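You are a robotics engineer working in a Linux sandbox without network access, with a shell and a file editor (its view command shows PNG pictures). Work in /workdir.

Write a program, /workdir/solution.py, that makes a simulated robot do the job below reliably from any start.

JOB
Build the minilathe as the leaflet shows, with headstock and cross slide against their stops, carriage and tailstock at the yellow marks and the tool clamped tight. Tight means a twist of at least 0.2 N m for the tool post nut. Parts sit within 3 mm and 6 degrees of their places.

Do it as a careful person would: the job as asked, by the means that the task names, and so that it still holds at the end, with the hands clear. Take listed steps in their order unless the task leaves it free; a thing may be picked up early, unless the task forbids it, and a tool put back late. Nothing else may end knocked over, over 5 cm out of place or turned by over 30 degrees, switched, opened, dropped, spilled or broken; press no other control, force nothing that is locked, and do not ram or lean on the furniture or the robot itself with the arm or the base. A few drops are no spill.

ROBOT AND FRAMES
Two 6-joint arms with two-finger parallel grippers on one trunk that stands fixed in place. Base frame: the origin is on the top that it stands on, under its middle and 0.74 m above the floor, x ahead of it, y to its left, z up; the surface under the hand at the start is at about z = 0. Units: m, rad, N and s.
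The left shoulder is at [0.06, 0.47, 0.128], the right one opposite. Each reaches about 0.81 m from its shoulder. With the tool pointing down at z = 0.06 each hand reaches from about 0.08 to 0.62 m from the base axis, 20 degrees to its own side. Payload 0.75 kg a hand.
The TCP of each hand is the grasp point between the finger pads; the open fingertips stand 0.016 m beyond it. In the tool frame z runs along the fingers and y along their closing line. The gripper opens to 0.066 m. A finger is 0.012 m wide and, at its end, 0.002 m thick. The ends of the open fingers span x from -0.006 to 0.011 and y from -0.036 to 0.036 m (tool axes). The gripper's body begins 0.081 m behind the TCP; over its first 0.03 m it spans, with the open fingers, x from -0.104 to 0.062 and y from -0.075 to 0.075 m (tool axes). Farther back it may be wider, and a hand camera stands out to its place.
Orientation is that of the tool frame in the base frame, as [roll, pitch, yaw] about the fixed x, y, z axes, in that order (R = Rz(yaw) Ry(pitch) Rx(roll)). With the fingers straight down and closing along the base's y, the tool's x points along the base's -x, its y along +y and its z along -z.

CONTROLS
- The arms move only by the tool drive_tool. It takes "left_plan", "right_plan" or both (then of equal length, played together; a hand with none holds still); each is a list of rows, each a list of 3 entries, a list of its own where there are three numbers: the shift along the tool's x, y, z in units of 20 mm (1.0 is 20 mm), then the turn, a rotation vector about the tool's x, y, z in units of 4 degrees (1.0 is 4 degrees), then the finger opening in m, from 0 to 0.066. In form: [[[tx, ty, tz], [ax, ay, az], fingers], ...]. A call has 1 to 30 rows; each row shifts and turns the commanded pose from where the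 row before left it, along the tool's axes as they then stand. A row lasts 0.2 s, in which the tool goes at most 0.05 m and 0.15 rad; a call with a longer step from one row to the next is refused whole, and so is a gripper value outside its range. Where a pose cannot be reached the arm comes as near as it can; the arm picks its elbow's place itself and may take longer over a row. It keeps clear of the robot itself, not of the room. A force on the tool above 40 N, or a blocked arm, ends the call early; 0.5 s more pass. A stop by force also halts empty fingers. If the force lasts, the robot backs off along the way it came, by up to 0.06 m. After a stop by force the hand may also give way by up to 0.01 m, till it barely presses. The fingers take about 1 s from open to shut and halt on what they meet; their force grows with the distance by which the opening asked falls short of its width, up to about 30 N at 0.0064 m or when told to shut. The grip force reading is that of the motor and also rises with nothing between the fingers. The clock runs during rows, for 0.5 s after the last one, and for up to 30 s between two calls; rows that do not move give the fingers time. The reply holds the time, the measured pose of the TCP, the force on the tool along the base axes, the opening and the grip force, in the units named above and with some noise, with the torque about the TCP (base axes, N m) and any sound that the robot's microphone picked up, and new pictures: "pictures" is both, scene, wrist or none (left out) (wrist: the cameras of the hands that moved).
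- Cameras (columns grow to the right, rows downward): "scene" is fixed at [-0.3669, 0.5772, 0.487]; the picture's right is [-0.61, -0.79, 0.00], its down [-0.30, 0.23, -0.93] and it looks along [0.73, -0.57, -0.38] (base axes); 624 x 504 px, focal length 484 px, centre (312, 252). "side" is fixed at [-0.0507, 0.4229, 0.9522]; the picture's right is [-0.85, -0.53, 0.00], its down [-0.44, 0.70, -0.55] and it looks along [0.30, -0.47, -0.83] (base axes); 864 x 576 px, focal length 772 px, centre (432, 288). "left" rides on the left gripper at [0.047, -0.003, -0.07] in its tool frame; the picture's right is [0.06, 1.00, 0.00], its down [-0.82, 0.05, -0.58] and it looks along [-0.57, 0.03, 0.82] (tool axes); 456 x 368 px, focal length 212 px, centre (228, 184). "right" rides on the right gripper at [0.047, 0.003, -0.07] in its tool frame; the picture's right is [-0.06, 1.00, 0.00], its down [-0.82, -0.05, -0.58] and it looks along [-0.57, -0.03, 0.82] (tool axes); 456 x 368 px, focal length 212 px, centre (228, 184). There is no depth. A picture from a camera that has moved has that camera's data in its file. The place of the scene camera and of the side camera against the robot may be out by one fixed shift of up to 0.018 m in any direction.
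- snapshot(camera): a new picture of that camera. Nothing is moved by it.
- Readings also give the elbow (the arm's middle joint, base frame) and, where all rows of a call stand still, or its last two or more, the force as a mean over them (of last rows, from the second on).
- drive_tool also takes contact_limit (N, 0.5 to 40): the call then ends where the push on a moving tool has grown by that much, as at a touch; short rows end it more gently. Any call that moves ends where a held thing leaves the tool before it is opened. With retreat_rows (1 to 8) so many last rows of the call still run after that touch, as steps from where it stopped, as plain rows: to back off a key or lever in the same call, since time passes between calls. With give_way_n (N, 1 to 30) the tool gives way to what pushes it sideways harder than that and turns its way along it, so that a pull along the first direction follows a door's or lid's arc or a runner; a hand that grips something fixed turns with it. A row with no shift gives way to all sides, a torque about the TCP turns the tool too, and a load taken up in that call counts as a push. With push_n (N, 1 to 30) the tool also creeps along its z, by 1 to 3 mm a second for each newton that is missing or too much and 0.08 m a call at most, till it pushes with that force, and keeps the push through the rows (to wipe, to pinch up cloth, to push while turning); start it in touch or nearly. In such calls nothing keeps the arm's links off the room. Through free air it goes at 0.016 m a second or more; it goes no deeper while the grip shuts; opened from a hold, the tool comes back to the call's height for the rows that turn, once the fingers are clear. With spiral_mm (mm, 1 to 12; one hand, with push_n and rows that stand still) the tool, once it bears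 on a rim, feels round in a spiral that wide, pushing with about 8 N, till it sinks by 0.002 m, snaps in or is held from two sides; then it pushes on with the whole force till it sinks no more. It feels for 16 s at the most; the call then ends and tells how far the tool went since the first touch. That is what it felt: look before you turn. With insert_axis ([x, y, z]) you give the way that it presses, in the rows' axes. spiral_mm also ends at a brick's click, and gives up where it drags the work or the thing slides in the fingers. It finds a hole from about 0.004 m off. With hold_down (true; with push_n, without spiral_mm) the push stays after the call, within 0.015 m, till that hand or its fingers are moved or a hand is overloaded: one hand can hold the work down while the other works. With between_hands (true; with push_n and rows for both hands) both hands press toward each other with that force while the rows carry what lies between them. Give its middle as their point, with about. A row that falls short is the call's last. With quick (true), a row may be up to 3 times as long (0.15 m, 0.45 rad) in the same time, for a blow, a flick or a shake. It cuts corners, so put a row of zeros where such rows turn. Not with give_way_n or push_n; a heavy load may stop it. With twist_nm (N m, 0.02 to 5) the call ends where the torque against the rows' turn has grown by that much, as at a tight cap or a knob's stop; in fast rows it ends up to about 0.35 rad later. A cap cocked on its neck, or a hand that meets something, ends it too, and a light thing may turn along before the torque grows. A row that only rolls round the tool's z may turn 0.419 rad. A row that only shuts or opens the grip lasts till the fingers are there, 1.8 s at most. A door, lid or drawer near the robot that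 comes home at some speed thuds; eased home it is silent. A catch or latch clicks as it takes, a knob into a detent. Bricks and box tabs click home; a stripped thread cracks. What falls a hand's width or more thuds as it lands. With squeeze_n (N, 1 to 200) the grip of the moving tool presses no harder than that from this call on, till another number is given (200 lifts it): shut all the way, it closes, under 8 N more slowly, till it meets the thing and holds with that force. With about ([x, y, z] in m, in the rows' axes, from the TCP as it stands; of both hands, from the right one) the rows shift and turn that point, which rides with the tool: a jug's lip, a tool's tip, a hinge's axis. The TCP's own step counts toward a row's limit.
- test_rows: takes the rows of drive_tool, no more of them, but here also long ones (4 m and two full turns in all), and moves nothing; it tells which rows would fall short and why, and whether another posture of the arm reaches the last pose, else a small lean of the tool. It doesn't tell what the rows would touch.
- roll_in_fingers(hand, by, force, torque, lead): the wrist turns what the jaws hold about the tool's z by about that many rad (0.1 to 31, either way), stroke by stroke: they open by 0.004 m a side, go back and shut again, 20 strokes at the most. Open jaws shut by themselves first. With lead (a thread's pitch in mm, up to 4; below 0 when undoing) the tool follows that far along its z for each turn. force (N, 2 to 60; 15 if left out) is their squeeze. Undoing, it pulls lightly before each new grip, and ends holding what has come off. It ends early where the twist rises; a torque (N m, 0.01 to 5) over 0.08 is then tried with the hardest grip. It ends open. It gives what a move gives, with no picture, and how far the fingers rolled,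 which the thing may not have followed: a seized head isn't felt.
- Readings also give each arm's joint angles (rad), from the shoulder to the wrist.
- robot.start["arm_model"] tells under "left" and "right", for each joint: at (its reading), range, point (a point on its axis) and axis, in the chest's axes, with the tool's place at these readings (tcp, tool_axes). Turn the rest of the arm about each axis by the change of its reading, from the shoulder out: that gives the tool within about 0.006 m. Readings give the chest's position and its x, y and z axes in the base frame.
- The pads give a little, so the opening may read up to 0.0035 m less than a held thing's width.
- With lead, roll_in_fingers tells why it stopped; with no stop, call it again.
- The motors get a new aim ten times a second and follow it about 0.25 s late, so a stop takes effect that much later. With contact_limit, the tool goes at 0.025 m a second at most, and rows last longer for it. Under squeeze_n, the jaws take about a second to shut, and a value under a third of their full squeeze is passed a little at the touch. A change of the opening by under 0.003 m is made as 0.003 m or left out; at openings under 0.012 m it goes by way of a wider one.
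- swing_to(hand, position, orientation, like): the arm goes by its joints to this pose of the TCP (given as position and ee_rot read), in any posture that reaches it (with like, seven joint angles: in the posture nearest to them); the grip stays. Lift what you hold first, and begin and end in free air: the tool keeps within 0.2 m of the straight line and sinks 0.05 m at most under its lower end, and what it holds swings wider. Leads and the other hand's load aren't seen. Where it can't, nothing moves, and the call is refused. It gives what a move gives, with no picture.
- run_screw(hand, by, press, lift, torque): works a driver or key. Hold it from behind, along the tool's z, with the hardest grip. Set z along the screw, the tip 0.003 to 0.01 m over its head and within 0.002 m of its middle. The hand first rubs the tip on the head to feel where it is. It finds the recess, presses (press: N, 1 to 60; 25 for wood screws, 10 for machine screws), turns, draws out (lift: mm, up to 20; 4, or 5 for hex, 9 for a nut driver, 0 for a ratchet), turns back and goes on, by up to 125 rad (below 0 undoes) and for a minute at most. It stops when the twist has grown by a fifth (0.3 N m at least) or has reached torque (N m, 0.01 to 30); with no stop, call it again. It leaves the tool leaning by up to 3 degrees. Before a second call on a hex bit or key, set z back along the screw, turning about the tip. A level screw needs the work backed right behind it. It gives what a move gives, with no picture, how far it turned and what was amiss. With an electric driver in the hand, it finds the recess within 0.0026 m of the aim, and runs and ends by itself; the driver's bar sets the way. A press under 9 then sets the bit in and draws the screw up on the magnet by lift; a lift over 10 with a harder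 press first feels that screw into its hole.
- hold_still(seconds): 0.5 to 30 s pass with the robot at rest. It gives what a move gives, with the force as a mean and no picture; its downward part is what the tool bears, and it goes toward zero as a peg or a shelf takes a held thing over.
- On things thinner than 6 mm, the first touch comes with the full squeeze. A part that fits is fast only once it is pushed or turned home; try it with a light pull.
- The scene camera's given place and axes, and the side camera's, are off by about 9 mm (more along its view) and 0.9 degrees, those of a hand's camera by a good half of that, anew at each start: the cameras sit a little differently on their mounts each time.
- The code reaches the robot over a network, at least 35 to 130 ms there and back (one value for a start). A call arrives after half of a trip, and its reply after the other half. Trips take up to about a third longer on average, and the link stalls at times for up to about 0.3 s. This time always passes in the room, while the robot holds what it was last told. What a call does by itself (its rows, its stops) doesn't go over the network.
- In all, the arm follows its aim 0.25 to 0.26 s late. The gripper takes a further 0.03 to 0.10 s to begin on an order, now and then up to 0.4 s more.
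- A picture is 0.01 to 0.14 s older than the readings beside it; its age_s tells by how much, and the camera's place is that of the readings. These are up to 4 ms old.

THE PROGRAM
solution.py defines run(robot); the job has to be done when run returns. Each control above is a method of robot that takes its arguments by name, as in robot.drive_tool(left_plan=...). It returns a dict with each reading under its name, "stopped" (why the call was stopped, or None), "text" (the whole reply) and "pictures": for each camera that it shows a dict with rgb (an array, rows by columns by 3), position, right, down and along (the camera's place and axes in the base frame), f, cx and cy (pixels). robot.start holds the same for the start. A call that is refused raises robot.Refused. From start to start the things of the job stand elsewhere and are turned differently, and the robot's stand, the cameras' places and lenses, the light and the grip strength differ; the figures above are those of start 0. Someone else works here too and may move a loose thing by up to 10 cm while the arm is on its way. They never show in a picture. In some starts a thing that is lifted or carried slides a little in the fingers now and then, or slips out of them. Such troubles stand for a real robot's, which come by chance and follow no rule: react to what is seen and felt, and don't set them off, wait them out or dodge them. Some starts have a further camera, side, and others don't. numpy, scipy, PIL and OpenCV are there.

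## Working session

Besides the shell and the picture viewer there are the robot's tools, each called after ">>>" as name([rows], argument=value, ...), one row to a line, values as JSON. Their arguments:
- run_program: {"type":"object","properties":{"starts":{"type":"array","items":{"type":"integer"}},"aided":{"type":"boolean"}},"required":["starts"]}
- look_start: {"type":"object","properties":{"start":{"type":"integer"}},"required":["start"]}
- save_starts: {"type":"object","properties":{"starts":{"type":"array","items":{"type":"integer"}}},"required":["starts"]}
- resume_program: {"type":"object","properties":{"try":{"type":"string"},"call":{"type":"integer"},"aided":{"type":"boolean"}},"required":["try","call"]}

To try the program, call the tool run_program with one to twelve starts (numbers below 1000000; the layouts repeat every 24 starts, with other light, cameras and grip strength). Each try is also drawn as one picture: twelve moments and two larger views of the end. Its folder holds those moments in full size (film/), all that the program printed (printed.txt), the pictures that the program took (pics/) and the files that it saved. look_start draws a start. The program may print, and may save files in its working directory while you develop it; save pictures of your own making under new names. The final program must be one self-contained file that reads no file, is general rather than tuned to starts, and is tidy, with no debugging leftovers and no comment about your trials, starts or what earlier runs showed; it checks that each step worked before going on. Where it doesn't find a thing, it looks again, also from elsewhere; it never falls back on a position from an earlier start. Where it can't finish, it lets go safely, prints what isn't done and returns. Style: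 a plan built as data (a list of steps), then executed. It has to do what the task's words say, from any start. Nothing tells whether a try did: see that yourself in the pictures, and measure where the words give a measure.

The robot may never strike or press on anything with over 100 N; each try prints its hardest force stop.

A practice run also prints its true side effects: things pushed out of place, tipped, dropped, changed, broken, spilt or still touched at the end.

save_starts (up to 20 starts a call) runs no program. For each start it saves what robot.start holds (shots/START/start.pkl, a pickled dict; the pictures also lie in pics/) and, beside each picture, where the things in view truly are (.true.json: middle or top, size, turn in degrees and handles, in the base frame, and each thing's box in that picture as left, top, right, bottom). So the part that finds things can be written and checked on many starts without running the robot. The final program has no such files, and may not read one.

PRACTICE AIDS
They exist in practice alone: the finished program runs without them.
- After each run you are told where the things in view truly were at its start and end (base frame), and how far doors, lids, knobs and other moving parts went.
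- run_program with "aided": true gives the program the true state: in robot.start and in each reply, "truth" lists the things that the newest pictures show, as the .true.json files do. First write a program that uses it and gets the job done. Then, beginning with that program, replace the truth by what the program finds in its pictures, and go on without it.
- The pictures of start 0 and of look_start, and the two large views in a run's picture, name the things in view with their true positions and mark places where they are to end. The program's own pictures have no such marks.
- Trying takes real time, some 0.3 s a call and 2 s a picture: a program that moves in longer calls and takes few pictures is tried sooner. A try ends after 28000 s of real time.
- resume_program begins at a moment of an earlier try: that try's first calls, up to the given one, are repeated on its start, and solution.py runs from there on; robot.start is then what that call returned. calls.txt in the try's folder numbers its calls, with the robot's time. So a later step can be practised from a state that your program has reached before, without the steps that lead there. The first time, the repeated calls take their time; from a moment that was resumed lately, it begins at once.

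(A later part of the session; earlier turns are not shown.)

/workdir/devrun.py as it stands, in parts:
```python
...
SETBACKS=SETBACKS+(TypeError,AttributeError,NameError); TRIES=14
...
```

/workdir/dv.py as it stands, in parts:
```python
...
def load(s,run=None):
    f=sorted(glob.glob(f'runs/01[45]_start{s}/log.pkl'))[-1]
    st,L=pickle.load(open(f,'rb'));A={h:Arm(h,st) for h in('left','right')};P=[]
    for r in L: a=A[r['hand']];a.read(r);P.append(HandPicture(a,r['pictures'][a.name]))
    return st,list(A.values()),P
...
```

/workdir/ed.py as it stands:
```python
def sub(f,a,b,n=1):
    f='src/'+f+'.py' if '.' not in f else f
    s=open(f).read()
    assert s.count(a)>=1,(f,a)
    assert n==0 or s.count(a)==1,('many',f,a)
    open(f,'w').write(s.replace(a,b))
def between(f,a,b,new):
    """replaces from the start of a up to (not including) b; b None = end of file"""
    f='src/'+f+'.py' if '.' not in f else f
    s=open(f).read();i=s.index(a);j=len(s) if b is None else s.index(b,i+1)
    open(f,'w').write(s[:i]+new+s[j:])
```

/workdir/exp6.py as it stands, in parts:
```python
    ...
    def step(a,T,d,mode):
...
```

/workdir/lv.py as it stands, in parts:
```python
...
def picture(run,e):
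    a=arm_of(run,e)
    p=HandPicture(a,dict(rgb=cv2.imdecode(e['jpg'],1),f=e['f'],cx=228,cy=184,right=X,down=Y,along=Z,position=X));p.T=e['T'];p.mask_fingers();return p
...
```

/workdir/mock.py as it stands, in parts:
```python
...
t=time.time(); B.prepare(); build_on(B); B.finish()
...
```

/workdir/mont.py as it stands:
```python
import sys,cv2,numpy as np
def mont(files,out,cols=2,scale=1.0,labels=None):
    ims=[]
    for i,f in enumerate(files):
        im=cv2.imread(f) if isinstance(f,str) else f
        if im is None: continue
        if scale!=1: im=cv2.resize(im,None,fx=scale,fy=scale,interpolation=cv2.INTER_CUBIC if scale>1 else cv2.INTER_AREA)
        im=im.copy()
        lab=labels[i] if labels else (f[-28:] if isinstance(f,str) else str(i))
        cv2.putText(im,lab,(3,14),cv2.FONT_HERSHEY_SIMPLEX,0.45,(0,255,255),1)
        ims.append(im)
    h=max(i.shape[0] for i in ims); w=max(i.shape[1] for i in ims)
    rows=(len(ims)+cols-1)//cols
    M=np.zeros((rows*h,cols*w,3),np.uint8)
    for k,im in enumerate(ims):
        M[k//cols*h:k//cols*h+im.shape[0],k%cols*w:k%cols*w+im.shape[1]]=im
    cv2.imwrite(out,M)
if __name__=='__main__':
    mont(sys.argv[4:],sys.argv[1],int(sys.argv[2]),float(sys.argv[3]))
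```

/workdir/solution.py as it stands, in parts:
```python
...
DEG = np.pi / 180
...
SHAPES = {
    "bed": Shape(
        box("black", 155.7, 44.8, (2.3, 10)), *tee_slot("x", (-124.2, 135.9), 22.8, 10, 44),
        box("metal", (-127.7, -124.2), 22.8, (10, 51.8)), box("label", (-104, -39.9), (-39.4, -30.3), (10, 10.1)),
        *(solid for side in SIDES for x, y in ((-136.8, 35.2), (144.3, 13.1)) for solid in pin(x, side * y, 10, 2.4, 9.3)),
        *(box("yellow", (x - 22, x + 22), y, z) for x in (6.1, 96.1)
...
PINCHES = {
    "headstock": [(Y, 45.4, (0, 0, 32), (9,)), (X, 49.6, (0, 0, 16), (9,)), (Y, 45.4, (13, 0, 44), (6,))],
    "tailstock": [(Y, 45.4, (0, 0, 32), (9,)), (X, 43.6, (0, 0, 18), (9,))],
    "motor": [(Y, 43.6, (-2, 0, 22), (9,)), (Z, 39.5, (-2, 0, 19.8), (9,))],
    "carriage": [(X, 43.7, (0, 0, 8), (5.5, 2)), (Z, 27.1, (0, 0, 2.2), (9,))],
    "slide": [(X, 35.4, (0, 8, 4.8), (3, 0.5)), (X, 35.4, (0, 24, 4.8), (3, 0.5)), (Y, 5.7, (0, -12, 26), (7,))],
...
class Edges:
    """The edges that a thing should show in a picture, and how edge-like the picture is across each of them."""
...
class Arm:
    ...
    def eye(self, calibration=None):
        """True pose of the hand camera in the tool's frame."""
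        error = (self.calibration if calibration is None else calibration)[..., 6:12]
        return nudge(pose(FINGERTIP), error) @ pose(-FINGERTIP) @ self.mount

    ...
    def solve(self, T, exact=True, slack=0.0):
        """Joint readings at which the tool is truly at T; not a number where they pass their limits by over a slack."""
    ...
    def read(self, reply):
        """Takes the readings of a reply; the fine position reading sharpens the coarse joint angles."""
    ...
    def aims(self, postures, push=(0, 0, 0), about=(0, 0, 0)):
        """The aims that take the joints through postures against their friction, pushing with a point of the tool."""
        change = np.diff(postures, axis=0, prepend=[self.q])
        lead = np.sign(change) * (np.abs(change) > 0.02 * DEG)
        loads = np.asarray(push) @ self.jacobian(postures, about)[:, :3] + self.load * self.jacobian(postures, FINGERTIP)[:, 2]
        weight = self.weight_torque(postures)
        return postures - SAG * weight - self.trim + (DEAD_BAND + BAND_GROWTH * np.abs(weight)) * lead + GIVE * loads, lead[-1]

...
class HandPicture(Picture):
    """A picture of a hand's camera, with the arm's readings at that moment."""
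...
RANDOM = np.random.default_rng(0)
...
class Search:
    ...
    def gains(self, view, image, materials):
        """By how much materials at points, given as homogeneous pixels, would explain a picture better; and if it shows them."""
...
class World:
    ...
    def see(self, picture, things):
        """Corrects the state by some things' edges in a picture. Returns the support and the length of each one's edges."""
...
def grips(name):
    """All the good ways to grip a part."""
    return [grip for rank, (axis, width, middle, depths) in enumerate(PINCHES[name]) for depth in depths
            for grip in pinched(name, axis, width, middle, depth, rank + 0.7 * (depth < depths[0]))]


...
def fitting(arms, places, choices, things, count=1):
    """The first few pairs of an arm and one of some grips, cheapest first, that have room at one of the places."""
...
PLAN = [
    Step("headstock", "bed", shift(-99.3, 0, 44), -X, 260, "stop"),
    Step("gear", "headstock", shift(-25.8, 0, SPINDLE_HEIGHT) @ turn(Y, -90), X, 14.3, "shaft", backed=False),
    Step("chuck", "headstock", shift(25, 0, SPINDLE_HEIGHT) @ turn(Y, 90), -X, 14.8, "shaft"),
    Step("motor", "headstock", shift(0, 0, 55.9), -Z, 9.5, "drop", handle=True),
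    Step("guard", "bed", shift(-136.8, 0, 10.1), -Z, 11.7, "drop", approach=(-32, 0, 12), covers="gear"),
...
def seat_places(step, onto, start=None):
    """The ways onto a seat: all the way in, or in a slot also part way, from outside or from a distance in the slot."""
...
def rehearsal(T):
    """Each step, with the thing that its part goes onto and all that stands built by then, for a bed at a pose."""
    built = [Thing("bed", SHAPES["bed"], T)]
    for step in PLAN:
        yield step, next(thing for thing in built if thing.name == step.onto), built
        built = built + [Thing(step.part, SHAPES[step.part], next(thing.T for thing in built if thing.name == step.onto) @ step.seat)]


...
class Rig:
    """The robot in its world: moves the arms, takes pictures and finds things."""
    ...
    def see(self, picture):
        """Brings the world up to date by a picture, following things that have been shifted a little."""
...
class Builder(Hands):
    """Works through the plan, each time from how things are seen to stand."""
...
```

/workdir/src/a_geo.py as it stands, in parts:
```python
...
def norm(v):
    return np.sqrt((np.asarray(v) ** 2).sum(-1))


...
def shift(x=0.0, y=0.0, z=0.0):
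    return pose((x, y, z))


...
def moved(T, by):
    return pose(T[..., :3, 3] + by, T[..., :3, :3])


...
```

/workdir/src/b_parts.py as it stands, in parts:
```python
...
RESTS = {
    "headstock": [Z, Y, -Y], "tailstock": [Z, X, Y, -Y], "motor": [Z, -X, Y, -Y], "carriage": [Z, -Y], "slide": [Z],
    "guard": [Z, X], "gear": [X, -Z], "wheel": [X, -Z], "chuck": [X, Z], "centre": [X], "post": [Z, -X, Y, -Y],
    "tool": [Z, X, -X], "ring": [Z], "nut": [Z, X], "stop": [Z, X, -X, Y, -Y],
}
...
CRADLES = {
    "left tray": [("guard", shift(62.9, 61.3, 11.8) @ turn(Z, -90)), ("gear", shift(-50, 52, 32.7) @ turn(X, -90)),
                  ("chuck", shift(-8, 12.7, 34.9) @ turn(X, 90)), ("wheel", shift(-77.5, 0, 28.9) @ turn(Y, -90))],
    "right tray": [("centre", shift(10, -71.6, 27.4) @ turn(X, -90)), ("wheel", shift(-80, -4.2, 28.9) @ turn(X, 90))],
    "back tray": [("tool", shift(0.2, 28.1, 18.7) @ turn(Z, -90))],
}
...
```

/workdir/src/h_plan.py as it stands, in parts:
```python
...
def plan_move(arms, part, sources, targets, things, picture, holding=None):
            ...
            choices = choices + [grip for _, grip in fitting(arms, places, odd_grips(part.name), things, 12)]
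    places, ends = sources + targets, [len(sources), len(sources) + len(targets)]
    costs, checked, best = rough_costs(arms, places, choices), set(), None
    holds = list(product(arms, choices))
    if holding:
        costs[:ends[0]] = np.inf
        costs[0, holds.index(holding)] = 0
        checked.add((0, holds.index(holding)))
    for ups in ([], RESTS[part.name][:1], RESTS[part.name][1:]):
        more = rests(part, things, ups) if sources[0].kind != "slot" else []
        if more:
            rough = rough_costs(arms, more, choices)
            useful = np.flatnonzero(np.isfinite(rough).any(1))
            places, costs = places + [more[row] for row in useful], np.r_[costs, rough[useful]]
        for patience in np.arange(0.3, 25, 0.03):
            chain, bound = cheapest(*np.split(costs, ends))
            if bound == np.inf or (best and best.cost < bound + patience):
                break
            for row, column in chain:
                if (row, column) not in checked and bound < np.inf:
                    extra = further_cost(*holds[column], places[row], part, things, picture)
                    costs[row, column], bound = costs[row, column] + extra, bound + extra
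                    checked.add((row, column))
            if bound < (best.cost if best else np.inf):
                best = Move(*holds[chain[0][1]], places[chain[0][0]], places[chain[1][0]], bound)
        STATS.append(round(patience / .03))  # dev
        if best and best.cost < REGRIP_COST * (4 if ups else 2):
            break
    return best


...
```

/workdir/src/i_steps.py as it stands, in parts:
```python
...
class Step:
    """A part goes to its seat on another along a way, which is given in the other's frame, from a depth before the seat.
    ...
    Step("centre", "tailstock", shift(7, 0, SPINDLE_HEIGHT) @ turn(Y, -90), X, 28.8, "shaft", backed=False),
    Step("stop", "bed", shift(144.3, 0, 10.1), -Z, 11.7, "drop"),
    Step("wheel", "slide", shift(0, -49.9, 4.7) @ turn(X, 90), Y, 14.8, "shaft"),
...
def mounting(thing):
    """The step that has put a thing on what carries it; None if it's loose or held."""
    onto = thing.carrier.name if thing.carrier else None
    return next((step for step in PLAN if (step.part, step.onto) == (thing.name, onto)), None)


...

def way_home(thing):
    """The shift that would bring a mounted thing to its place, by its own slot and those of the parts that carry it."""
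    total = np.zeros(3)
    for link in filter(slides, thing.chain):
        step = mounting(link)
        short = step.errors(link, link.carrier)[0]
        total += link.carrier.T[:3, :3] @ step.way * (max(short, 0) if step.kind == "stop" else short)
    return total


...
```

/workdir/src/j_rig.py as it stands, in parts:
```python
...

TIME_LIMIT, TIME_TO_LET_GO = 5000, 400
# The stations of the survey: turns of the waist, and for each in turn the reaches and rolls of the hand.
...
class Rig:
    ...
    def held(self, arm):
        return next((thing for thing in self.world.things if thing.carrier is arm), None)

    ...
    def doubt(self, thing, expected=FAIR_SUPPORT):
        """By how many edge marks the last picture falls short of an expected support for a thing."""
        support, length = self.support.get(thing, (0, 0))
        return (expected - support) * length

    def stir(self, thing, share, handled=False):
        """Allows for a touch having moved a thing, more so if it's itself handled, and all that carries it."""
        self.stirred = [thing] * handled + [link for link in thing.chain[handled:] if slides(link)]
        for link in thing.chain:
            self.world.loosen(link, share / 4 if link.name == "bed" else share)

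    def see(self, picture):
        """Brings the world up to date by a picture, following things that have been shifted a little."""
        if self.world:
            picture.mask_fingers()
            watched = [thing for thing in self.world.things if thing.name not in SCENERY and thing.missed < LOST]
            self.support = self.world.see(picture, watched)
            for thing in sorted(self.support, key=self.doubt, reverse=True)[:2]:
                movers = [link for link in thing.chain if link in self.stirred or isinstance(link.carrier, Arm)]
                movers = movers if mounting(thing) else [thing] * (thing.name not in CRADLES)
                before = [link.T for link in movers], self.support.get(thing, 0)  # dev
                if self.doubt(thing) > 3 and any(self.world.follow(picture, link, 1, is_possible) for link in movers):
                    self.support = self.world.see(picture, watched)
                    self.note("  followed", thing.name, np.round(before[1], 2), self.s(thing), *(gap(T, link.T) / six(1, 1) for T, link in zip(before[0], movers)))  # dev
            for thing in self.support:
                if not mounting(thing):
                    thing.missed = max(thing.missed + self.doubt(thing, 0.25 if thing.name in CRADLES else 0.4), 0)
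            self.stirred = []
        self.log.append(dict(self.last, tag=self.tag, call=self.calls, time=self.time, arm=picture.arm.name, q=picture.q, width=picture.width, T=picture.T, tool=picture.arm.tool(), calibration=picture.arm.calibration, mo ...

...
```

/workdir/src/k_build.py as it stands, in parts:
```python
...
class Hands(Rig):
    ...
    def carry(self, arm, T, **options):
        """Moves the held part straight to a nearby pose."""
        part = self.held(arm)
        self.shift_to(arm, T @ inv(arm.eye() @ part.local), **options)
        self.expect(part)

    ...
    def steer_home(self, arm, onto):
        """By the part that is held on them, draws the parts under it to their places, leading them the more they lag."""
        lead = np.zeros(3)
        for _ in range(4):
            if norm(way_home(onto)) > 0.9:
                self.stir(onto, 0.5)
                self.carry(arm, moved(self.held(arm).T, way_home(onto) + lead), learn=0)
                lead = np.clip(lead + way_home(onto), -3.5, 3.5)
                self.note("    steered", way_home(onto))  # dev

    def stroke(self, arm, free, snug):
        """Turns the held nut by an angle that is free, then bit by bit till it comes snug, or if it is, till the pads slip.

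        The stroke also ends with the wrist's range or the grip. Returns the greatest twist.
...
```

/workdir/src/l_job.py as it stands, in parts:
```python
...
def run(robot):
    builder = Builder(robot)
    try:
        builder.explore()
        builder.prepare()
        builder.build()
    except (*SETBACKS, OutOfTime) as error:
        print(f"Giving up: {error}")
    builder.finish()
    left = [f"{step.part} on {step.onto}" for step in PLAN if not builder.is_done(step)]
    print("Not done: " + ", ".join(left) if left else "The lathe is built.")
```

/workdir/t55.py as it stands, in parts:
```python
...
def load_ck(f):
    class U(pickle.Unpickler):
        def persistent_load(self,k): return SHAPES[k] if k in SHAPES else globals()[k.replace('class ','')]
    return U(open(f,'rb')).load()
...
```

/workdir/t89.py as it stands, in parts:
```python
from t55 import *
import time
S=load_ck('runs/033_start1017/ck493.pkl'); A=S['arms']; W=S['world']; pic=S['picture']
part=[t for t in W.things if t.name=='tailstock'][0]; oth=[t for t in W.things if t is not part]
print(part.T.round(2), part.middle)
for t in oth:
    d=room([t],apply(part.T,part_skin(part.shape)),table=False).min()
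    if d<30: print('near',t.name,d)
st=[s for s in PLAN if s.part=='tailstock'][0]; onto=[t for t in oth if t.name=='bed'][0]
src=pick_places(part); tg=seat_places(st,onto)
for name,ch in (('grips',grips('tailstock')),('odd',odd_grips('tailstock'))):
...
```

```bash
cd /workdir && cat > t90.py <<'E'
import pickle,glob,sys
for d in sorted(glob.glob('runs/033_*')):
    f=open(d+'/log.pkl','rb'); L=[]
    while True:
        try: e=pickle.load(f); L.append((e['n'],e['things']))
        except EOFError: break
    msg=d[-4:]
    for th in (0.35,0.45):
        acc={}; out=[]
        for n,things in L:
            for name,T,c,s in things:
                key=(name,c)
                if c and c not in('left','right') and s:
                    acc[key]=max(acc.get(key,0)+(th-s[0])*s[1],0)
                    if acc[key]>20: out.append(f"{name}@{n}"); acc[key]=0
        msg+=f' | {th} {out[:6]}'
    print(msg)
    if d.endswith('1014'): print([(n,round(float(s[0]),2),round(s[1])) for n,things in L for name,T,c,s in things if name=='chuck' and s and 140<n<235])
E
OMP_NUM_THREADS=1 python3 t90.py
python3 - <<'E'
from ed import *
sub('h_plan','''    for ups in ([], RESTS[part.name][:1], RESTS[part.name][1:]):
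''','''    for ups, regrips in (([], 2), (RESTS[part.name][:1], 4), (RESTS[part.name][1:], np.inf), ([part.T[2, :3]], np.inf)):
''')
sub('h_plan','REGRIP_COST * (4 if ups else 2)','REGRIP_COST * regrips')
E
cat lv.py | head -12; OMP_NUM_THREADS=1 python3 t89.py | tail -1
```

```text
1008 | 0.35 [] | 0.45 ['guard@428']
1009 | 0.35 [] | 0.45 []
1010 | 0.35 [] | 0.45 ['slide@314']
1011 | 0.35 ['tailstock@451', 'tailstock@453', 'tailstock@454'] | 0.45 ['tailstock@451', 'tailstock@453', 'tailstock@454', 'tailstock@461', 'tailstock@463', 'tailstock@486']
1014 | 0.35 ['chuck@163', 'chuck@201', 'chuck@226', 'chuck@291', 'chuck@294', 'chuck@309'] | 0.45 ['chuck@162', 'chuck@193', 'headstock@201', 'chuck@203', 'headstock@212', 'chuck@216']
[(141, 0.97, 45), (142, 0.94, 45), (143, 0.94, 47), (144, 0.95, 46), (145, 0.96, 45), (146, 0.94, 46), (147, 0.38, 38), (148, 0.31, 39), (149, 0.64, 21), (150, 0.55, 21), (151, 0.83, 11), (152, 0.88, 11), (159, 0.53, 38), (160, 0.24, 38), (161, 0.21, 31), (162, 0.14, 29), (163, 0.15, 28), (164, 0.24, 35), (176, 0.41, 12), (193, 0.1, 32), (194, 0.15, 27), (195, 0.25, 12), (200, 0.23, 9), (201, 0.21, 10), (202, 0.27, 10), (203, 0.22, 23), (204, 0.24, 27), (205, 0.2, 22), (206, 0.23, 12), (207, 0.35, 8), (208, 0.39, 9), (209, 0.4, 9), (210, 0.56, 11), (211, 0.56, 10), (212, 0.57, 11), (213, 0.65, 10), (214, 0.24, 24), (215, 0.27, 27), (216, 0.29, 20), (217, 0.22, 14), (218, 0.25, 15), (224, 0.42, 22), (225, 0.15, 54), (226, 0.26, 34), (227, 0.53, 23), (228, 0.25, 18), (231, 0.56, 23)]
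1016 | 0.35 ['slide@302'] | 0.45 ['tool@302', 'carriage@302', 'slide@302']
1017 | 0.35 [] | 0.45 []
1020 | 0.35 [] | 0.45 []
1024 | 0.35 [] | 0.45 []
1026 | 0.35 [] | 0.45 []
1027 | 0.35 [] | 0.45 []
1029 | 0.35 [] | 0.45 []
# log viewer: lv.py RUN n n n ... [-S scale] [-c cols] [-z zoom] [-raw]
import sys,pickle
from src.j_rig import *
from mont import mont
np.set_printoptions(precision=2,suppress=True,linewidth=170)
def entries(run):
    L={}
    with open(f'runs/{run}/log.pkl','rb') as f:
        while True:
            try: e=pickle.load(f)
            except EOFError: return L
            L[e['n']]=e
('right', np.float64(12.985887601496902), 'rest') 3.366621255874634
```

```bash
cd /workdir && sed -n '380,400p' runs/033_start1009/notes.txt | cut -c1-170; echo; sed -n '340,356p' runs/033_start1008/notes.txt | cut -c1-170; echo; sed -n '386,402p' runs/033_start1011/notes.txt | cut -c1-170; echo;  sed -n '127,140p' runs/033_start1026/notes.txt | cut -c1-170; grep -h "stroke snug" runs/033_*/notes.txt | cut -c1-110 | head -50
```

```text
  1468 c608 p399     push 1.7 -> 1.0 [ 0.    0.09 -0.13] 0.0 1 bias [ 0.    0.06 -0.  ] onto [0.14 0.72 0.12] 0.84/50 0.81/75
  1473 c612 p400   released 0.8 [ 0.    0.08 -0.07] 0.2 0.84/59 home [ 0.37  2.   -0.  ]
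  1473 c612 p400 STEP wheel
  1473 c612 p400  plan wheel right cost 6.5 shaft 0 w 35   tilt 21 15
  1492 c616 p401   standoff right [-1.62  0.86  2.35  0.45 -0.66 -0.18] 0.93/62
  1502 c620 p404   gripped [-0.07  0.72 -0.01 -0.14  0.33 -0.52] 0.85/89 width 37.2 35
wheel: the wheel isn't where it was
  1505 c622 p405   MISSED [('wheel', inf)]
  1522 c627 p409   way round -inf
  1522 c627 p412   refit wheel 56 176
  1522 c627 p412 STEP wheel
  1522 c627 p412  plan wheel right cost 6.5 shaft 0 w 35   tilt 20 14
  1530 c629 p413   standoff right [ 0.32 -0.37  2.25  0.16  0.19  0.02] 0.89/66
  1541 c633 p416   gripped [-0.   -1.24 -0.12  0.02  0.1  -0.27] 0.90/88 width 37.1 35
wheel: the wheel isn't where it was
  1544 c635 p417   MISSED [('wheel', inf)]
  1563 c641 p421   way round -inf
  1563 c641 p424   refit wheel 56 180
  1563 c641 p424 STEP wheel
  1563 c641 p424  plan wheel right cost 9.8 shaft 0 w 35   tilt 31 29
  1576 c643 p425   standoff right [ 0.12 -0.5   1.66 -0.06 -0.2  -0.65] 0.88/71

  1337 c561 p356     line 2.5 [-0.28  0.    0.02] 0.2 0.76/72 0.91/200
  1338 c562 p357     push 4.0 -> 14.0 [ 0.25 -0.   -0.05] 0.3 0 bias [0. 0. 0.] onto [-0.02 -0.02 -0.03] 0.83/58 0.89/199
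  1340 c563 p358     push 1.5 -> 13.8 [ 0.57 -0.    0.05] 0.2 1 bias [-0.23 -0.   -0.15] onto [ 0.02  0.31 -0.06] 0.77/58 0.89/198
  1342 c564 p359     push 2.5 -> 13.6 [0.64 0.01 0.31] 0.4 2 bias [-0.23 -0.   -0.15] onto [ 0.02  0.65 -0.1 ] 0.77/60 0.88/199
  1345 c565 p360     push 2.5 -> 13.5 [0.63 0.01 0.44] 0.2 3 bias [-0.23 -0.   -0.15] onto [ 0.06  0.84 -0.13] 0.76/60 0.90/198
  1348 c566 p361     push 2.5 -> 13.4 [0.63 0.01 0.5 ] 0.1 4 bias [-0.23 -0.   -0.15] onto [ 0.03  1.04 -0.15] 0.78/61 0.88/196
  1350 c567 p362     push 2.5 -> 13.4 [0.64 0.01 0.55] 0.2 5 bias [-0.23 -0.   -0.15] onto [ 0.    1.23 -0.18] 0.78/62 0.91/197
  1353 c568 p363     push 2.5 -> 13.2 [0.46 0.01 0.61] 0.1 6 bias [-0.23 -0.   -0.15] onto [ 0.05  1.49 -0.21] 0.76/62 0.89/200
  1356 c569 p364     push 2.5 -> 13.2 [0.49 0.01 0.65] 0.2 7 bias [-0.45 -0.   -0.3 ] onto [ 0.04  1.47 -0.22] 0.74/62 0.88/198
  1358 c570 p365     push 2.5 -> 13.1 [0.38 0.02 0.88] 0.1 8 bias [-0.45 -0.   -0.3 ] onto [ 0.04  2.   -0.22] 0.75/63 0.87/201
  1361 c571 p366     push 2.5 -> 13.1 [0.41 0.02 0.87] 0.2 9 bias [-0.45 -0.   -0.3 ] onto [ 0.02  2.11 -0.22] 0.79/62 0.85/196
  1362 c572 p367     push -6.3 -> 19.9 [-0.04  0.02  1.75] 0.1 0 bias [0. 0. 0.] onto [ 0.2   0.06 -0.02] 0.74/72 0.91/197
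wheel: the wheel doesn't go in
  1365 c574 p368 STEP wheel
  1365 c574 p368  plan wheel right cost 5.5 shaft 0 w 34   tilt 15 47
  1370 c575 p369   brought [-0.9  -1.24 -0.04 -0.13  0.08  0.38] 0.73/72 slip [-0.03  0.11 -0.07 -0.12  0.   -0.04]
  1371 c576 p370     line 5.4 [-1.02  0.06 11.33] 0.3 0.72/72 0.89/256

  1834 c651 p444   lies [ 0.82  0.85 -0.49  3.23 -0.52 -0.65] 0.91/114
  1834 c651 p444 STEP stop
  1834 c651 p444  plan stop right cost 8.0 drop 0 w 46   tilt 31 60
  1850 c655 p445   standoff right [ 3.29 -2.35  2.48  2.3   2.33 -0.28] 0.93/121
  1858 c660 p449   gripped [ 1.35 -0.19  0.91  0.02  0.57  0.19] 0.87/143 width 45.0 45.6
  1860 c662 p450   lifted [-0.51  1.78 -1.36  0.42  1.95  0.4 ] 0.98/104 trim [ 0.11 -0.09  0.07  0.07 -0.02 -0.01]
  1860 c662 p450  plan stop right cost 3.1 drop 0 w 45   tilt 32 57
  1869 c664 p450 STOP stopped in row 3 (right hand): the force on the tool passed its limit at 40 N (the readings are from after the stop); the commanded pose is now the 
stop: the right arm stopped short
  1870 c665 p450 STEP stop
  1870 c665 p450  plan stop right cost 7.1 drop 0 w 45   tilt 61 57
  1874 c668 p450   followed stop [ 0.28 80.3 ] 0.97/74 [-0.65  4.37  3.84  8.83  0.85  1.65]
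  1874 c668 p451   brought [ 8.89  9.2  26.22 12.14 -0.7  -0.06] 0.97/74 slip [ 0.99  3.33  4.66 -8.72  1.69  1.53]
  1878 c669 p452   slid stop 0.26/103
  1878 c669 p453     top [-4.84 10.17  9.61 35.94 -0.21  0.26] 0.96/73 0.83/274
  1885 c670 p454     top [-2.39  1.81 -5.52 -0.29  0.44  0.4 ] 0.95/71 0.83/173
  1886 c671 p455     top [-1.68  0.14 -2.22 -0.11  0.29  0.45] 0.96/72 0.84/171

   698 c225 p167   standoff left [ 0.42 -1.02  0.88 -0.6  -0.57 -1.45] 0.82/288
   704 c229 p170   gripped [ 0.66  0.99  0.09  0.65  0.21 -1.18] 0.77/257 width 54.2 54.4
   706 c231 p171   lifted [-1.02 -0.91  0.79 -0.51  0.52 -0.43] 0.81/251 trim [ 0.   -0.   -0.01 -0.01  0.03 -0.09]
   706 c231 p171  plan guard left cost 6.7 drop 0 w 54   tilt 45 46
   724 c234 p172   lost guard 0.18/266
guard: the guard isn't where it was
   744 c237 p173   brought [-0.22  0.98 -0.54  0.13  0.09 -0.27] 0.00/0 slip [0. 0. 0. 0. 0. 0.]
   747 c240 p176   down [-4.71 -0.05 13.08 -0.29  0.54 -0.55]
   753 c244 p177   lost guard 0.29/382
guard: the guard isn't where it was
   753 c244 p177   MISSED [('guard', inf)]
   774 c248 p180   way round -90.6
   774 c248 p183   refit guard 287 918
   774 c248 p183 STEP guard
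  1077 c433 p273    stroke snug 147 [0.18 0.04 0.22 0.25 0.33 0.32 0.37 0.34 0.25] 24.8 24.8
  1090 c443 p277    stroke snug 124 [0.28 0.39 0.3  0.2 ] 24.1 24.8
  1142 c454 p290    stroke snug 149 [0.21 0.14 0.13 0.12 0.26 0.22 0.32 0.22 0.2 ] 25.0 25.0
  1151 c461 p293    stroke snug 113 [0.36 0.24] 24.4 24.8
  1373 c489 p317    stroke snug 146 [0.07 0.14 0.11 0.15 0.2  0.28 0.3  0.33 0.35] 24.4 24.4
  1383 c497 p320    stroke snug 117 [0.15 0.29 0.43] 24.4 24.4
  1572 c539 p365    stroke snug -101 [0.22 0.26 0.28 0.41] 24.3 24.5
  1262 c493 p325    stroke snug 138 [0.11 0.12 0.15 0.08 0.07 0.21 0.07] 25.0 24.5
  1273 c501 p327    stroke snug 123 [0.21 0.27 0.33 0.18] 24.5 24.7
  1285 c511 p328    stroke snug 141 [0.06 0.19 0.2  0.27 0.24 0.18 0.03] 24.8 24.8
  1306 c525 p334    stroke snug 135 [0.13 0.04 0.15 0.24 0.24 0.05] 25.0 24.8
  1323 c537 p338    stroke snug 134 [0.1  0.12 0.14 0.25 0.2  0.1 ] 25.0 25.0
  1239 c480 p307    stroke snug 128 [0.2  0.28 0.29 0.25 0.14] 24.8 24.4
  1248 c488 p309    stroke snug 121 [0.32 0.34 0.33 0.43] 24.4 24.4
  1131 c465 p300    stroke snug -37 [0.17 0.12 0.12 0.22 0.24 0.26 0.26 0.37 0.37] 24.8 24.4
  1141 c473 p303    stroke snug -20 [0.29 0.19 0.14] 24.6 24.6
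  1150 c481 p304    stroke snug 4 [0.12 0.23 0.32 0.28 0.2 ] 24.6 24.8
  1090 c451 p291    stroke snug 42 [0.24 0.27 0.28 0.34 0.4 ] 24.1 24.5
  1486 c570 p376    stroke snug 139 [0.16 0.18 0.17 0.27 0.34 0.25 0.27 0.19] 24.8 24.5
  1495 c578 p378    stroke snug 122 [0.2  0.2  0.35 0.44] 24.8 24.5
  1368 c525 p340    stroke snug 134 [0.26 0.26 0.28 0.26 0.18 0.13] 24.5 24.7
  1381 c536 p343    stroke snug 134 [0.12 0.3  0.34 0.35 0.29 0.15] 24.5 24.8
  1392 c545 p345    stroke snug 130 [0.03 0.17 0.37 0.37 0.25] 24.7 24.8
  1159 c456 p308    stroke snug 138 [0.07 0.16 0.28 0.34 0.22 0.24 0.12] 24.8 24.8
  1173 c468 p312    stroke snug 133 [0.16 0.07 0.08 0.26 0.32 0.19] 24.8 24.8
  1234 c472 p310    stroke snug 72 [0.21 0.26 0.27 0.35 0.38 0.37 0.4 ] 24.4 24.4
```

```bash
cd /workdir && python3 - <<'E'
from ed import *
sub('j_rig','''                if not mounting(thing):
                    thing.missed = max(thing.missed + self.doubt(thing, 0.25 if thing.name in CRADLES else 0.4), 0)
''','''                expected = 0.35 if mounting(thing) else 0.25 if thing.name in CRADLES else 0.4
                thing.missed = max(thing.missed + self.doubt(thing, expected), 0)
''')
sub('j_rig','TIME_LIMIT, TIME_TO_LET_GO = 5000, 400','TIME_LIMIT, TIME_TO_LET_GO = 3400, 300')
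sub('i_steps','Step("stop", "bed", shift(144.3, 0, 10.1), -Z, 11.7, "drop"),','Step("stop", "bed", shift(144.3, 0, 10.1), -Z, 11.7, "drop", approach=(13, 0, 20)),')
sub('i_steps','''def way_home(thing):
    """The shift that would bring a mounted thing to its place, by its own slot and those of the parts that carry it."""
''','''def way_home(thing, slack=0.0):
    """The shift that would bring a mounted thing to its place, by its own slot and those of the parts that carry it.

    A part within the slack of its stop counts as against it.
    """
''')
sub('i_steps','(max(short, 0) if step.kind == "stop" else short)','(max(short - slack, 0) if step.kind == "stop" else short)')
sub('k_build','''        """By the part that is held on them, draws the parts under it to their places, leading them the more they lag."""
        lead = np.zeros(3)
        for _ in range(4):
            if norm(way_home(onto)) > 0.9:
                self.stir(onto, 0.5)
                self.carry(arm, moved(self.held(arm).T, way_home(onto) + lead), learn=0)
                lead = np.clip(lead + way_home(onto), -3.5, 3.5)
''','''        """By the part that is held on them, draws the parts under it to their places, leading them the more they lag.

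        Near a stop there's no lead, since a hard push against it would tip the bed.
        """
        part, lead = self.held(arm), np.zeros(3)
        start = part.T
        for _ in range(4):
            if norm(way_home(onto, 0.7)) > 0.9:
                self.stir(onto, 0.5)
                self.carry(arm, moved(start, (part.T - start)[:3, 3] * (1, 1, 0) + way_home(onto) + lead), learn=0)
                lead = np.clip(lead + way_home(onto, 2), -3.5, 3.5)
''')
sub('l_job','    except (*SETBACKS, OutOfTime) as error:\n        print(f"Giving up','    except Exception as error:\n        print(f"Giving up')
E
grep -n "field" src/*.py | head -3; cat build.py; sed -n 215,310p src/j_rig.py; sed -n 1,58p src/i_steps.py; sed -n 1,32p src/a_geo.py; grep -n "released\|steered" runs/033_start1026/notes.txt | sed -n 1,12p | cut -c1-130
```

```text
src/a_geo.py:7:from dataclasses import dataclass, field
import sys,re,glob
# python3 build.py [final] extra.py ... : concatenates src + extras into solution.py; 'final' drops lines ending '# dev'
final='final' in sys.argv
files=sorted(glob.glob('src/[a-z]_*.py'))+[a for a in sys.argv[1:] if a!='final']
out=''.join(l for f in files for l in open(f) if not l.startswith('from src.') and not(final and l.rstrip().endswith('# dev')))
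out=re.sub(r'\n{4,}','\n\n\n',out);out=re.sub(r'\n{3,}(    def )',r'\n\n\1',out).rstrip()+'\n'
open('solution.py','w').write(out)
    def explore(self):
        """Calibrates the arms and finds the room, the trays, the bed and the parts."""
        for arm in self.arms:
            self.anchor(arm)
            self.drive(arm, [arm.parked], look=False)
        pictures = self.survey(self.arms)
        self.world = world = World(self.arms, calibrate(self.arms, pictures))
        for shape, T in [(TRUNK, shift())] + [(ARM_FOOT, shift(*arm.shoulder[:2])) for arm in self.arms]:
            world.put(Thing("robot", shape, T), T, FIXED)
        search, missing = Search(pictures, world.things), [step.part for step in PLAN]
        for name, ranges in FIXTURES.items():
            thing = find_fixture(search, name, *ranges).thing
            world.put(thing, thing.T, FIXED if name in SCENERY else LEVEL)
            search.explain(thing)
            for part, cradle in CRADLES.get(name, ()):
                T = thing.T @ cradle
                find = search.polish(part, T, search.views_of(apply(T, SHAPES[part].centre), 8))
                if find.support > FAIR_SUPPORT:
                    world.put(find.thing, find.thing.T, LYING)
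                    missing.remove(part)
        self.room = find_room(search)
        world.put(self.room, self.room.T, FIXED)
        del search
        for picture in pictures:
            world.see(picture, [thing for thing in world.things if thing.name not in SCENERY])
        for picture in pictures:
            world.change_posture(picture.arm, picture.q + np.pi)
            picture.T = picture.arm.camera(picture.q)
        self.note("missing", missing)  # dev
        for afresh in (False, False, True):
            if missing:
                for thing in self.find(missing, self.survey(self.arms, -9) if afresh else pictures):
                    missing.remove(thing.name)

    def views(self, spot, distance, count, earlier=()):
        """Makes some earlier pictures of a spot up to a number, from other sides."""
        pictures = list(earlier)
        for arm in sorted(self.arms, key=lambda arm: norm(arm.shoulder - spot)):
            while len(pictures) < count and not self.held(arm):
                goal = viewpoint(arm, spot, distance, self.obstacles(), [p.T[:3, 3] for p in pictures])
                if goal is None:
                    break
                try:
                    self.open_to(arm, OPEN)
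                    pictures.append(self.go(arm, goal))
                except Trouble:
                    break
        return pictures

    def examine(self, thing, names, earlier, others):
        """Looks closely at a roughly placed thing. Returns the named parts that it may be, each in its likeliest pose."""
        self.tag = "inspect " + thing.name  # dev
        close, others = self.views(thing.middle, 25 + thing.shape.radius, 3), self.sighted() + others
        search = Search(close + earlier, others)
        finds = rivals(search, thing, names, list(range(len(search.pictures))))
        if max(finds).support < CLEAR_SUPPORT:
            finds += identify(search, thing.middle, sorted(set(names)))
        best = max(finds).thing
        for count in (3, 5, 7):
            close = self.views(best.middle, 25 + best.shape.radius, count, close)
            fit(best, close, others, (2, 1.2, 0.8), LYING)
            turned, lead = other_way_round(best, close, others)
            self.note("   way round", best.name, len(close), round(lead, 1))  # dev
            best.local = turned if lead > 0 else best.local
            if abs(lead) > TELLTALE:
                break
        self.note("close", thing.name, thing.middle, len(close), [(f.thing.name, round(f.evidence), round(float(f.support), 2)) for f in finds])  # dev
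        return [find for find in finds if find.support > FAIR_SUPPORT]

    def find(self, names, pictures, around=None):
        """Looks for parts in some pictures, then closely at each place where one seems to lie. Returns those found."""
        corner = self.room.T[:2, 3]
        low, high = np.array([-20, corner[1]]), corner + (0, 965)
        if around is not None:
            low, high = np.maximum(low, around[:2] - 170), np.minimum(high, around[:2] + 170)
        search = Search(pictures, self.sighted())
        places = find_parts(search, names, search.spots(low, high, 40, raised=len(names) == 1))
        self.note("rough", [[(f.thing.name, round(f.evidence), round(float(f.support), 2)) for f in finds] for finds in places])  # dev
        places = [finds for finds in places if any(find in finds for find in share_out(places, names))]
        rough = sorted((max(finds).thing for finds in places), key=lambda thing: (thing.middle[1] < 0, thing.middle[1]))
        backing = {thing: [pictures[n] for n in search.views_of(thing.middle, 3)] for thing in rough}
        del search
        for thing in rough:
            self.world.put(thing, thing.T, FIXED)
            thing.missed = LOST
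        try:
            places = [self.examine(thing, names, backing[thing], [other for other in rough if other is not thing]) for thing in rough]
        finally:
            self.world.things = [thing for thing in self.world.things if thing not in rough]
        found = [find.thing for find in share_out(places, names)]
        for thing in found:
            self.world.put(thing, thing.T, LYING)
        return found
from src.h_plan import *  # dev


# ---------------------------------------------------------------- the leaflet's steps

@dataclass(eq=False)
class Step:
    """A part goes to its seat on another along a way, which is given in the other's frame, from a depth before the seat.

    Its kind is "stop" or "mark" where it slides in a slot to one of these, "shaft" where it's pushed home sideways,
    "drop" where it's lowered, and "screw" for the nut. A step isn't backed if a push would slide the other part away.
    The approach leads from before the opening out into free air. The part may cover an earlier one, which then can't be
    put right any more, and it may serve as a handle by which the sliding parts under it are drawn to their places.
    Within its leeway of the seat, a sliding part is in the way of no later one.
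    """
    part: str
    onto: str
    seat: np.ndarray
    way: np.ndarray
    depth: float
    kind: str
    backed: bool = True
    approach: tuple = (0, 0, LIFT)
    covers: str = None
    handle: bool = False
    leeway: float = 9

    @property
    def slides(self):
        return self.kind in ("stop", "mark")

    @property
    def lead(self):
        """The point of the part that enters first."""
        return self.way * (SHAPES[self.part].solids[0].corners @ self.way).max() * self.slides

    @property
    def play(self):
        return play(six(0.3 + (2.5 if self.slides else 1.2) * np.abs(self.way @ self.seat[:3, :3]), 0.7))

    @property
    def hold(self):
        """How far the part has to be in to stay there when it's let go."""
        return {"drop": 3, "screw": 1.5}.get(self.kind, min(self.depth / 2, 28))

    def pose_at(self, part, onto, short=0.0):
        """The part's pose a distance short of its seat, turned as near to its present pose as its symmetry allows."""
        twins = onto.T @ moved(self.seat, -short * self.way) @ symmetries(self.part)
        T = twins[norm(gap(twins, part.T)[:, 3:]).argmin()]
        return T @ turn(Z, rotvec(inv(T) @ part.T)[2] / DEG * part.shape.round)

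    def errors(self, part, onto):
        """How far a part is short of its seat, its leading point off to the side, and by what angle it's turned."""
        seat, way = self.pose_at(part, onto), onto.T[:3, :3] @ self.way
        off = apply(part.T, self.lead) - apply(seat, self.lead)
        return -off @ way, off - (off @ way) * way, norm(gap(seat, part.T)[3:])

    def has_entered(self, part, onto, by=2):
"""Builds the minilathe of the leaflet with two arms and their hand cameras.

Lengths are millimetres and poses are 4 x 4 matrices throughout; only the calls to the robot use metres.
"""
from contextlib import contextmanager, suppress
from copy import copy
from dataclasses import dataclass, field
from functools import cache, cached_property
from itertools import combinations, product

import cv2
import numpy as np
from scipy.optimize import linear_sum_assignment
from scipy.sparse.csgraph import shortest_path
from scipy.spatial import cKDTree
from scipy.spatial.transform import Rotation

X, Y, Z = np.eye(3)
DEG = np.pi / 180


# ---------------------------------------------------------------- poses

def norm(v):
    return np.sqrt((np.asarray(v) ** 2).sum(-1))


def unit(v):
    return v / np.maximum(norm(v), 1e-12)[..., None]


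def transposed(M):
54:   484 c122 p92   released 0.6 [-0.12 -0.    0.05] 0.2 0.77/222 home [0. 0. 0.]
83:   587 c168 p124   released 0.5 [-0.01 -0.   -0.05] 0.1 0.78/70 home [ 0.05 -1.87  0.  ]
100:   639 c193 p142   released 0.6 [ 0.16  0.01 -0.18] 0.2 0.87/92 home [ 0.04 -1.45  0.  ]
120:   680 c215 p161     steered [ 0.04 -1.37  0.  ]
121:   681 c216 p162     steered [ 0.04 -1.37  0.  ]
122:   683 c217 p163     steered [ 0.05 -1.66  0.  ]
123:   684 c218 p164     steered [ 0.06 -1.84  0.  ]
124:   691 c223 p166   released 0.6 [ 0.07 -0.13 -0.  ] 0.3 0.90/242 home [ 0.05 -1.76  0.  ]
160:   833 c275 p203   released 0.0 [-0.09 -0.06  0.  ] 0.5 0.93/147 home [0. 0. 0.]
190:   944 c324 p234   released -0.6 [0.38 0.01 0.05] 0.2 0.85/223 home [0. 0. 0.]
210:   986 c349 p253   released 0.0 [ 0.   -0.01  0.01] 0.2 0.91/227 home [-0.02  0.57 -0.  ]
227:  1030 c372 p269   released 0.6 [ 0.03  0.11 -0.  ] 0.6 0.87/138 home [-0.7   0.54  0.  ]
```

```bash
cd /workdir && sed -i 's/import dataclass, field/import dataclass/' src/a_geo.py && cat > t91.py <<'E'
from t55 import *
import time
for d in sorted(glob.glob('runs/033_*')+glob.glob('runs/032_*')):
    ck=max(glob.glob(d+'/ck*.pkl'),key=lambda f:int(re.search(r'ck(\d+)',f)[1])); S=load_ck(ck); A=S['arms']; W=S['world']
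    bed=[t for t in W.things if t.name=='bed'][0]; fixed=[t for t in W.things if t.name not in PINCHES and t is not bed]
    step,onto,built=[r for r in rehearsal(bed.T) if r[0].part=='stop'][0]
    print(d[5:],len(fitting(A,seat_places(step,onto),grips('stop'),fixed+built,6)),end='; ',flush=True)
E
OMP_NUM_THREADS=1 python3 t91.py; echo; cat lint.py | head -12; cat mock.py; python3 build.py final; wc solution.py; awk 'length>135{print FILENAME": "NR": "length}' solution.py; grep -n "#" solution.py | grep -v "# ------" | cut -c1-170
```

```text
032_start76 4; 032_start77 6; 032_start79 6; 032_start82 6; 032_start83 6; 032_start85 6; 032_start86 6; 032_start87 6; 032_start89 6; 032_start92 4; 032_start94 6; 032_start95 6; 033_start1008 6; 033_start1009 6; 033_start1010 6; 033_start1011 6; 033_start1014 6; 033_start1016 4; 033_start1017 6; 033_start1020 6; 033_start1024 6; 033_start1026 6; 033_start1027 6; 033_start1029 6; 
import ast,builtins,sys,symtable,re
src=open('solution.py').read()
tree=ast.parse(src)
ns={}
exec(compile(src,'solution.py','exec'),ns)
def walk(t):
    for s in t.get_symbols():
        if s.is_global() and s.is_referenced() and s.get_name() not in ns and not hasattr(builtins,s.get_name()): print('undefined',s.get_name(),t.get_name(),t.get_lineno())
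    for c in t.get_children(): walk(c)
walk(symtable.symtable(src,'s','exec'))
# attributes of self
defined=set(re.findall(r'def (\w+)',src))
# dry run of solution.py (dev build) from a checkpoint with a perfect arm and pictures that agree with everything
import sys,os,pickle,glob,re,time
run=sys.argv[1]; os.makedirs('/tmp/mock',exist_ok=True)
src=open('solution.py').read(); G={'__name__':'<mock>'}; exec(compile(src,'/workdir/solution.py','exec'),G); globals().update({k:v for k,v in G.items() if k not in('run','__name__')})
ck=sys.argv[2] if len(sys.argv)>2 else min(glob.glob(f'runs/{run}/ck*.pkl'),key=lambda f:int(re.search(r'ck(\d+)',f)[1]))
class R: start=pickle.load(open(f'runs/{run}/start.pkl','rb'))
B=Builder(R); load_checkpoint(B,ck); os.chdir('/tmp/mock')
for k in('SAG','DEAD_BAND','BAND_GROWTH','GIVE'): G[k]=0*G[k]
for a in B.arms: a.trim=0*a.trim; a.aim=a.q
Edges.match=lambda self,offsets,width:(0*self.trust,0.72*self.trust)
rgb=B.picture.rgb; turned=[0]
def send(self,arm,rows,aims,look=False):
    self.calls+=1; self.time+=0.2*len(rows)+0.6
    assert np.isfinite(np.array([r[0]+r[1] for r in rows])).all()
    held=self.held(arm)
    if held and held.name=='nut' and sys._getframe(1).f_code.co_name=='roll':
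        turned[0]+=(aims[-1][5]-arm.q[5])/DEG; arm.twist=float(np.clip((turned[0]-2250)/60,0.05,0.35))
    arm.q=arm.aim=aims[-1].copy()
    if arm.fingers>0: arm.width=arm.fingers
    elif 'grip' in sys._getframe(2).f_locals: arm.width=sys._getframe(2).f_locals['grip'].width
    if look:
        self.picture=HandPicture(arm,dict(rgb=rgb,f=B.picture.f,cx=228,cy=184,right=X,down=Y,along=Z,position=X)); self.see(self.picture)
Rig.send=send; Rig.anchor=lambda self,arm:None
t=time.time(); B.prepare(); build_on(B); B.finish()
B.note('LEFT',[s.part for s in PLAN if not B.is_done(s)],round(time.time()-t)); B.note(B.report(PLAN))
  2810  18281 146918 solution.py
solution.py: 968: 138
solution.py: 992: 139
solution.py: 1417: 137
solution.py: 1614: 138
106:# For each material: its usual colour; the mean and spread of its brightness, redness and blueness against the
107:# table's; and how often it lies outside the large smooth areas of a picture.
201:        # Marks are points closely spaced along the edges, each with the piece of edge that it stands for.
236:# Each part has its origin on its underside, or on the face that leads onto its shaft.
237:# On the bed, x runs from the headstock to the open end and the yellow marks lie at negative y.
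328:# How each part can be gripped, best first: the closing line, the width, the middle of the gripped faces, and how far
329:# the fingertips may reach past that.
347:# The axes that may point up when a part is set down on the table, best first.
353:# The weights of the heavier parts, N.
355:# Where the trays' cradles hold their parts.
362:# What has to be kept clear of: the walls and the other kit from the room's corner, an arm's foot, the wider space round
363:# it that its hand may not enter, and the robot's post.
596:# The part of each joint's range that is used: elbow up, and clear of the stretched elbow and wrist.
603:# How far an aim has to lead each joint to overcome its friction; how that grows, and how the joint sags, per N m of the
604:# arm's own weight; and how far the joint gives per N mm of load.
609:# Spread of an arm's errors: joint zeros, camera mount, place and lean of the foot, flex under its own weight, and a
610:# rest in each joint that changes with the posture.
1886:# The stations of the survey: turns of the waist, and for each in turn the reaches and rolls of the hand.
1889:# Where on the table each large thing is looked for: ranges of x and y, and the greatest turn.
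2161:# The distances from a grip at which the hand stops for a look, and how far off it may be at each.
2491:# How near its seat a part has to be. Each correction widens that a little, up to a limit.
```

```bash
cd /workdir && for n in 968 992 1417 1614; do sed -n "${n}p" solution.py; done; python3 lint.py | grep -v "attr?"; grep -n "STATS\|FITS\|pickle\|import time\|self\.note\|self\.tag\|self\.log\|truth\|print(" solution.py
cat > mock2.py <<'E'
import sys,os,pickle,glob,re,time
run,ck=sys.argv[1],sys.argv[2]
G={'__name__':'<mock>'}; exec(compile(open('solution.py').read(),'/workdir/solution.py','exec'),G); globals().update({k:v for k,v in G.items() if k not in('run','__name__')})
class R: start=pickle.load(open(f'runs/{run}/start.pkl','rb'))
class U(pickle.Unpickler):
    def persistent_load(self,k): return SHAPES[k] if k in SHAPES else G[k.replace('class ','')]
def explore(B):
    state=U(open(f'runs/{run}/ck{ck}.pkl','rb')).load(); state['parts']={PLAN[i]:p for i,p in state['parts'].items()}
    B.__dict__.update({k:v for k,v in state.items() if k not in('last','time','calls','tag','truth')})
    for a in B.arms: a.trim=0*a.trim; a.aim=a.q
    global pic; pic=B.picture
for k in('SAG','DEAD_BAND','BAND_GROWTH','GIVE'): G[k]=0*G[k]
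Edges.match=lambda self,offsets,width:(0*self.trust,0.72*self.trust)
turned=[0]
def send(self,arm,rows,aims,look=False):
    assert np.isfinite(np.array([r[0]+r[1] for r in rows])).all()
    held=self.held(arm)
    if held and held.name=='nut' and sys._getframe(1).f_code.co_name=='roll':
        turned[0]+=(aims[-1][5]-arm.q[5])/DEG; arm.twist=float(np.clip((turned[0]-2250)/60,0.05,0.35))
    arm.q=arm.aim=aims[-1].copy()
    if arm.fingers>0: arm.width=arm.fingers
    elif 'grip' in sys._getframe(2).f_locals: arm.width=sys._getframe(2).f_locals['grip'].width
    if look:
        self.picture=HandPicture(arm,dict(rgb=pic.rgb,f=pic.f,cx=228,cy=184,right=X,down=Y,along=Z,position=X)); self.see(self.picture)
Rig.send=send; Rig.anchor=lambda self,arm:None; Rig.explore=explore; Builder.prepare=lambda self:None
adv=Builder.advance
def advance(self,step): print(step.part,end=' ',flush=True); adv(self,step)
Builder.advance=advance
t=time.time(); G['run'](R); print(time.time()-t)
E
grep "STEP ring" runs/033_start1017/notes.txt; grep "STEP stop" runs/033_start1014/notes.txt | head -1
(OMP_NUM_THREADS=1 timeout 170 python3 mock2.py 033_start1017 493 > /tmp/m1.txt 2>&1 &) ; OMP_NUM_THREADS=1 timeout 170 python3 mock2.py 033_start1016 $(grep "STEP ring" runs/033_start1016/notes.txt | awk '{print substr($2,2)}'); sleep 2; echo; cat /tmp/m1.txt
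```

```text
            depth, material = (a.reshape(grid.shape[:2]).repeat(2, 0).repeat(2, 1) for a in (reach * (rays @ picture.T[:3, 2]), material))
        worth = [self.gains(n, around @ lens.T, 0)[1].mean() ** 2 / max(lens[2] @ np.r_[spot, 1], 1) for n, lens in enumerate(self.lenses)]
        tried = np.linspace(start, goal, scattered) + RANDOM.normal(size=(scattered, 6)) * 20 * DEG - np.array([0, 15, 0, 0, 0, 0]) * DEG
    return np.sqrt(np.trace(steps[:3] @ np.linalg.solve(np.eye(6) + J.T * edges.trust @ J / np.hypot(1, edges.length / 50), steps[:3].T)))
undefined index top 0
undefined name top 0
undefined degrees top 0
undefined up top 0
undefined side top 0
undefined angle top 0
undefined spot top 0
unused run
unused def run
2767:                print(f"making room: {error}")
2786:                print(f"{step.part if step else 'last look'}: {error}")
2807:        print(f"Giving up: {error}")
2810:    print("Not done: " + ", ".join(left) if left else "The lathe is built.")
   856 c327 p237 STEP ring
  1503 c620 p393 STEP stop
ring nut nut nut nut nut nut tailstock centre stop wheel wheel 
tailstock tailstock centre stop stop wheel wheel headstock headstock headstock headstock headstock headstock headstock 
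```

```bash
cd /workdir && python3 - <<'E'
from ed import *
sub('f_find','''            depth, material = (a.reshape(grid.shape[:2]).repeat(2, 0).repeat(2, 1) for a in (reach * (rays @ picture.T[:3, 2]), material))
''','''            depth, material = (a.reshape(grid.shape[:2]).repeat(2, 0).repeat(2, 1)
                               for a in (reach * (rays @ picture.T[:3, 2]), material))
''')
sub('f_find','''        worth = [self.gains(n, around @ lens.T, 0)[1].mean() ** 2 / max(lens[2] @ np.r_[spot, 1], 1) for n, lens in enumerate(self.lenses)]
''','''        worth = [self.gains(n, around @ lens.T, 0)[1].mean() ** 2 / max(lens[2] @ np.r_[spot, 1], 1)
                 for n, lens in enumerate(self.lenses)]
''')
sub('h_plan','''        tried = np.linspace(start, goal, scattered) + RANDOM.normal(size=(scattered, 6)) * 20 * DEG - np.array([0, 15, 0, 0, 0, 0]) * DEG
''','''        tried = np.linspace(start, goal, scattered) + RANDOM.normal((0, -15, 0, 0, 0, 0), 20, (scattered, 6)) * DEG
''')
sub('h_plan','''    return np.sqrt(np.trace(steps[:3] @ np.linalg.solve(np.eye(6) + J.T * edges.trust @ J / np.hypot(1, edges.length / 50), steps[:3].T)))
''','''    information = np.eye(6) + J.T * edges.trust @ J / np.hypot(1, edges.length / 50)
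    return np.sqrt(np.trace(steps[:3] @ np.linalg.solve(information, steps[:3].T)))
''')
E
python3 build.py final && python3 lint.py | grep -v "attr?\|top 0"; grep -n "^RANDOM" solution.py; python3 -c "
import solution as s,numpy as np
print(s.RANDOM.normal((0,-15,0,0,0,0),20,(0,6)).shape, s.RANDOM.normal((0,-15,0,0,0,0),20,(4000,6)).mean(0).round())"; OMP_NUM_THREADS=1 timeout 45 python3 mock2.py 033_start1014 620; echo; rm -f resume.txt; cp -r src old/src13; cp solution.py old/final13.py; grep -n "open(" solution.py
```

```text
unused run
unused def run
865:RANDOM = np.random.default_rng(0)
(0, 6) [  0. -15.  -0.  -0.  -0.   0.]
stop wheel wheel tailstock 
2553:    def is_open(self, step):
```

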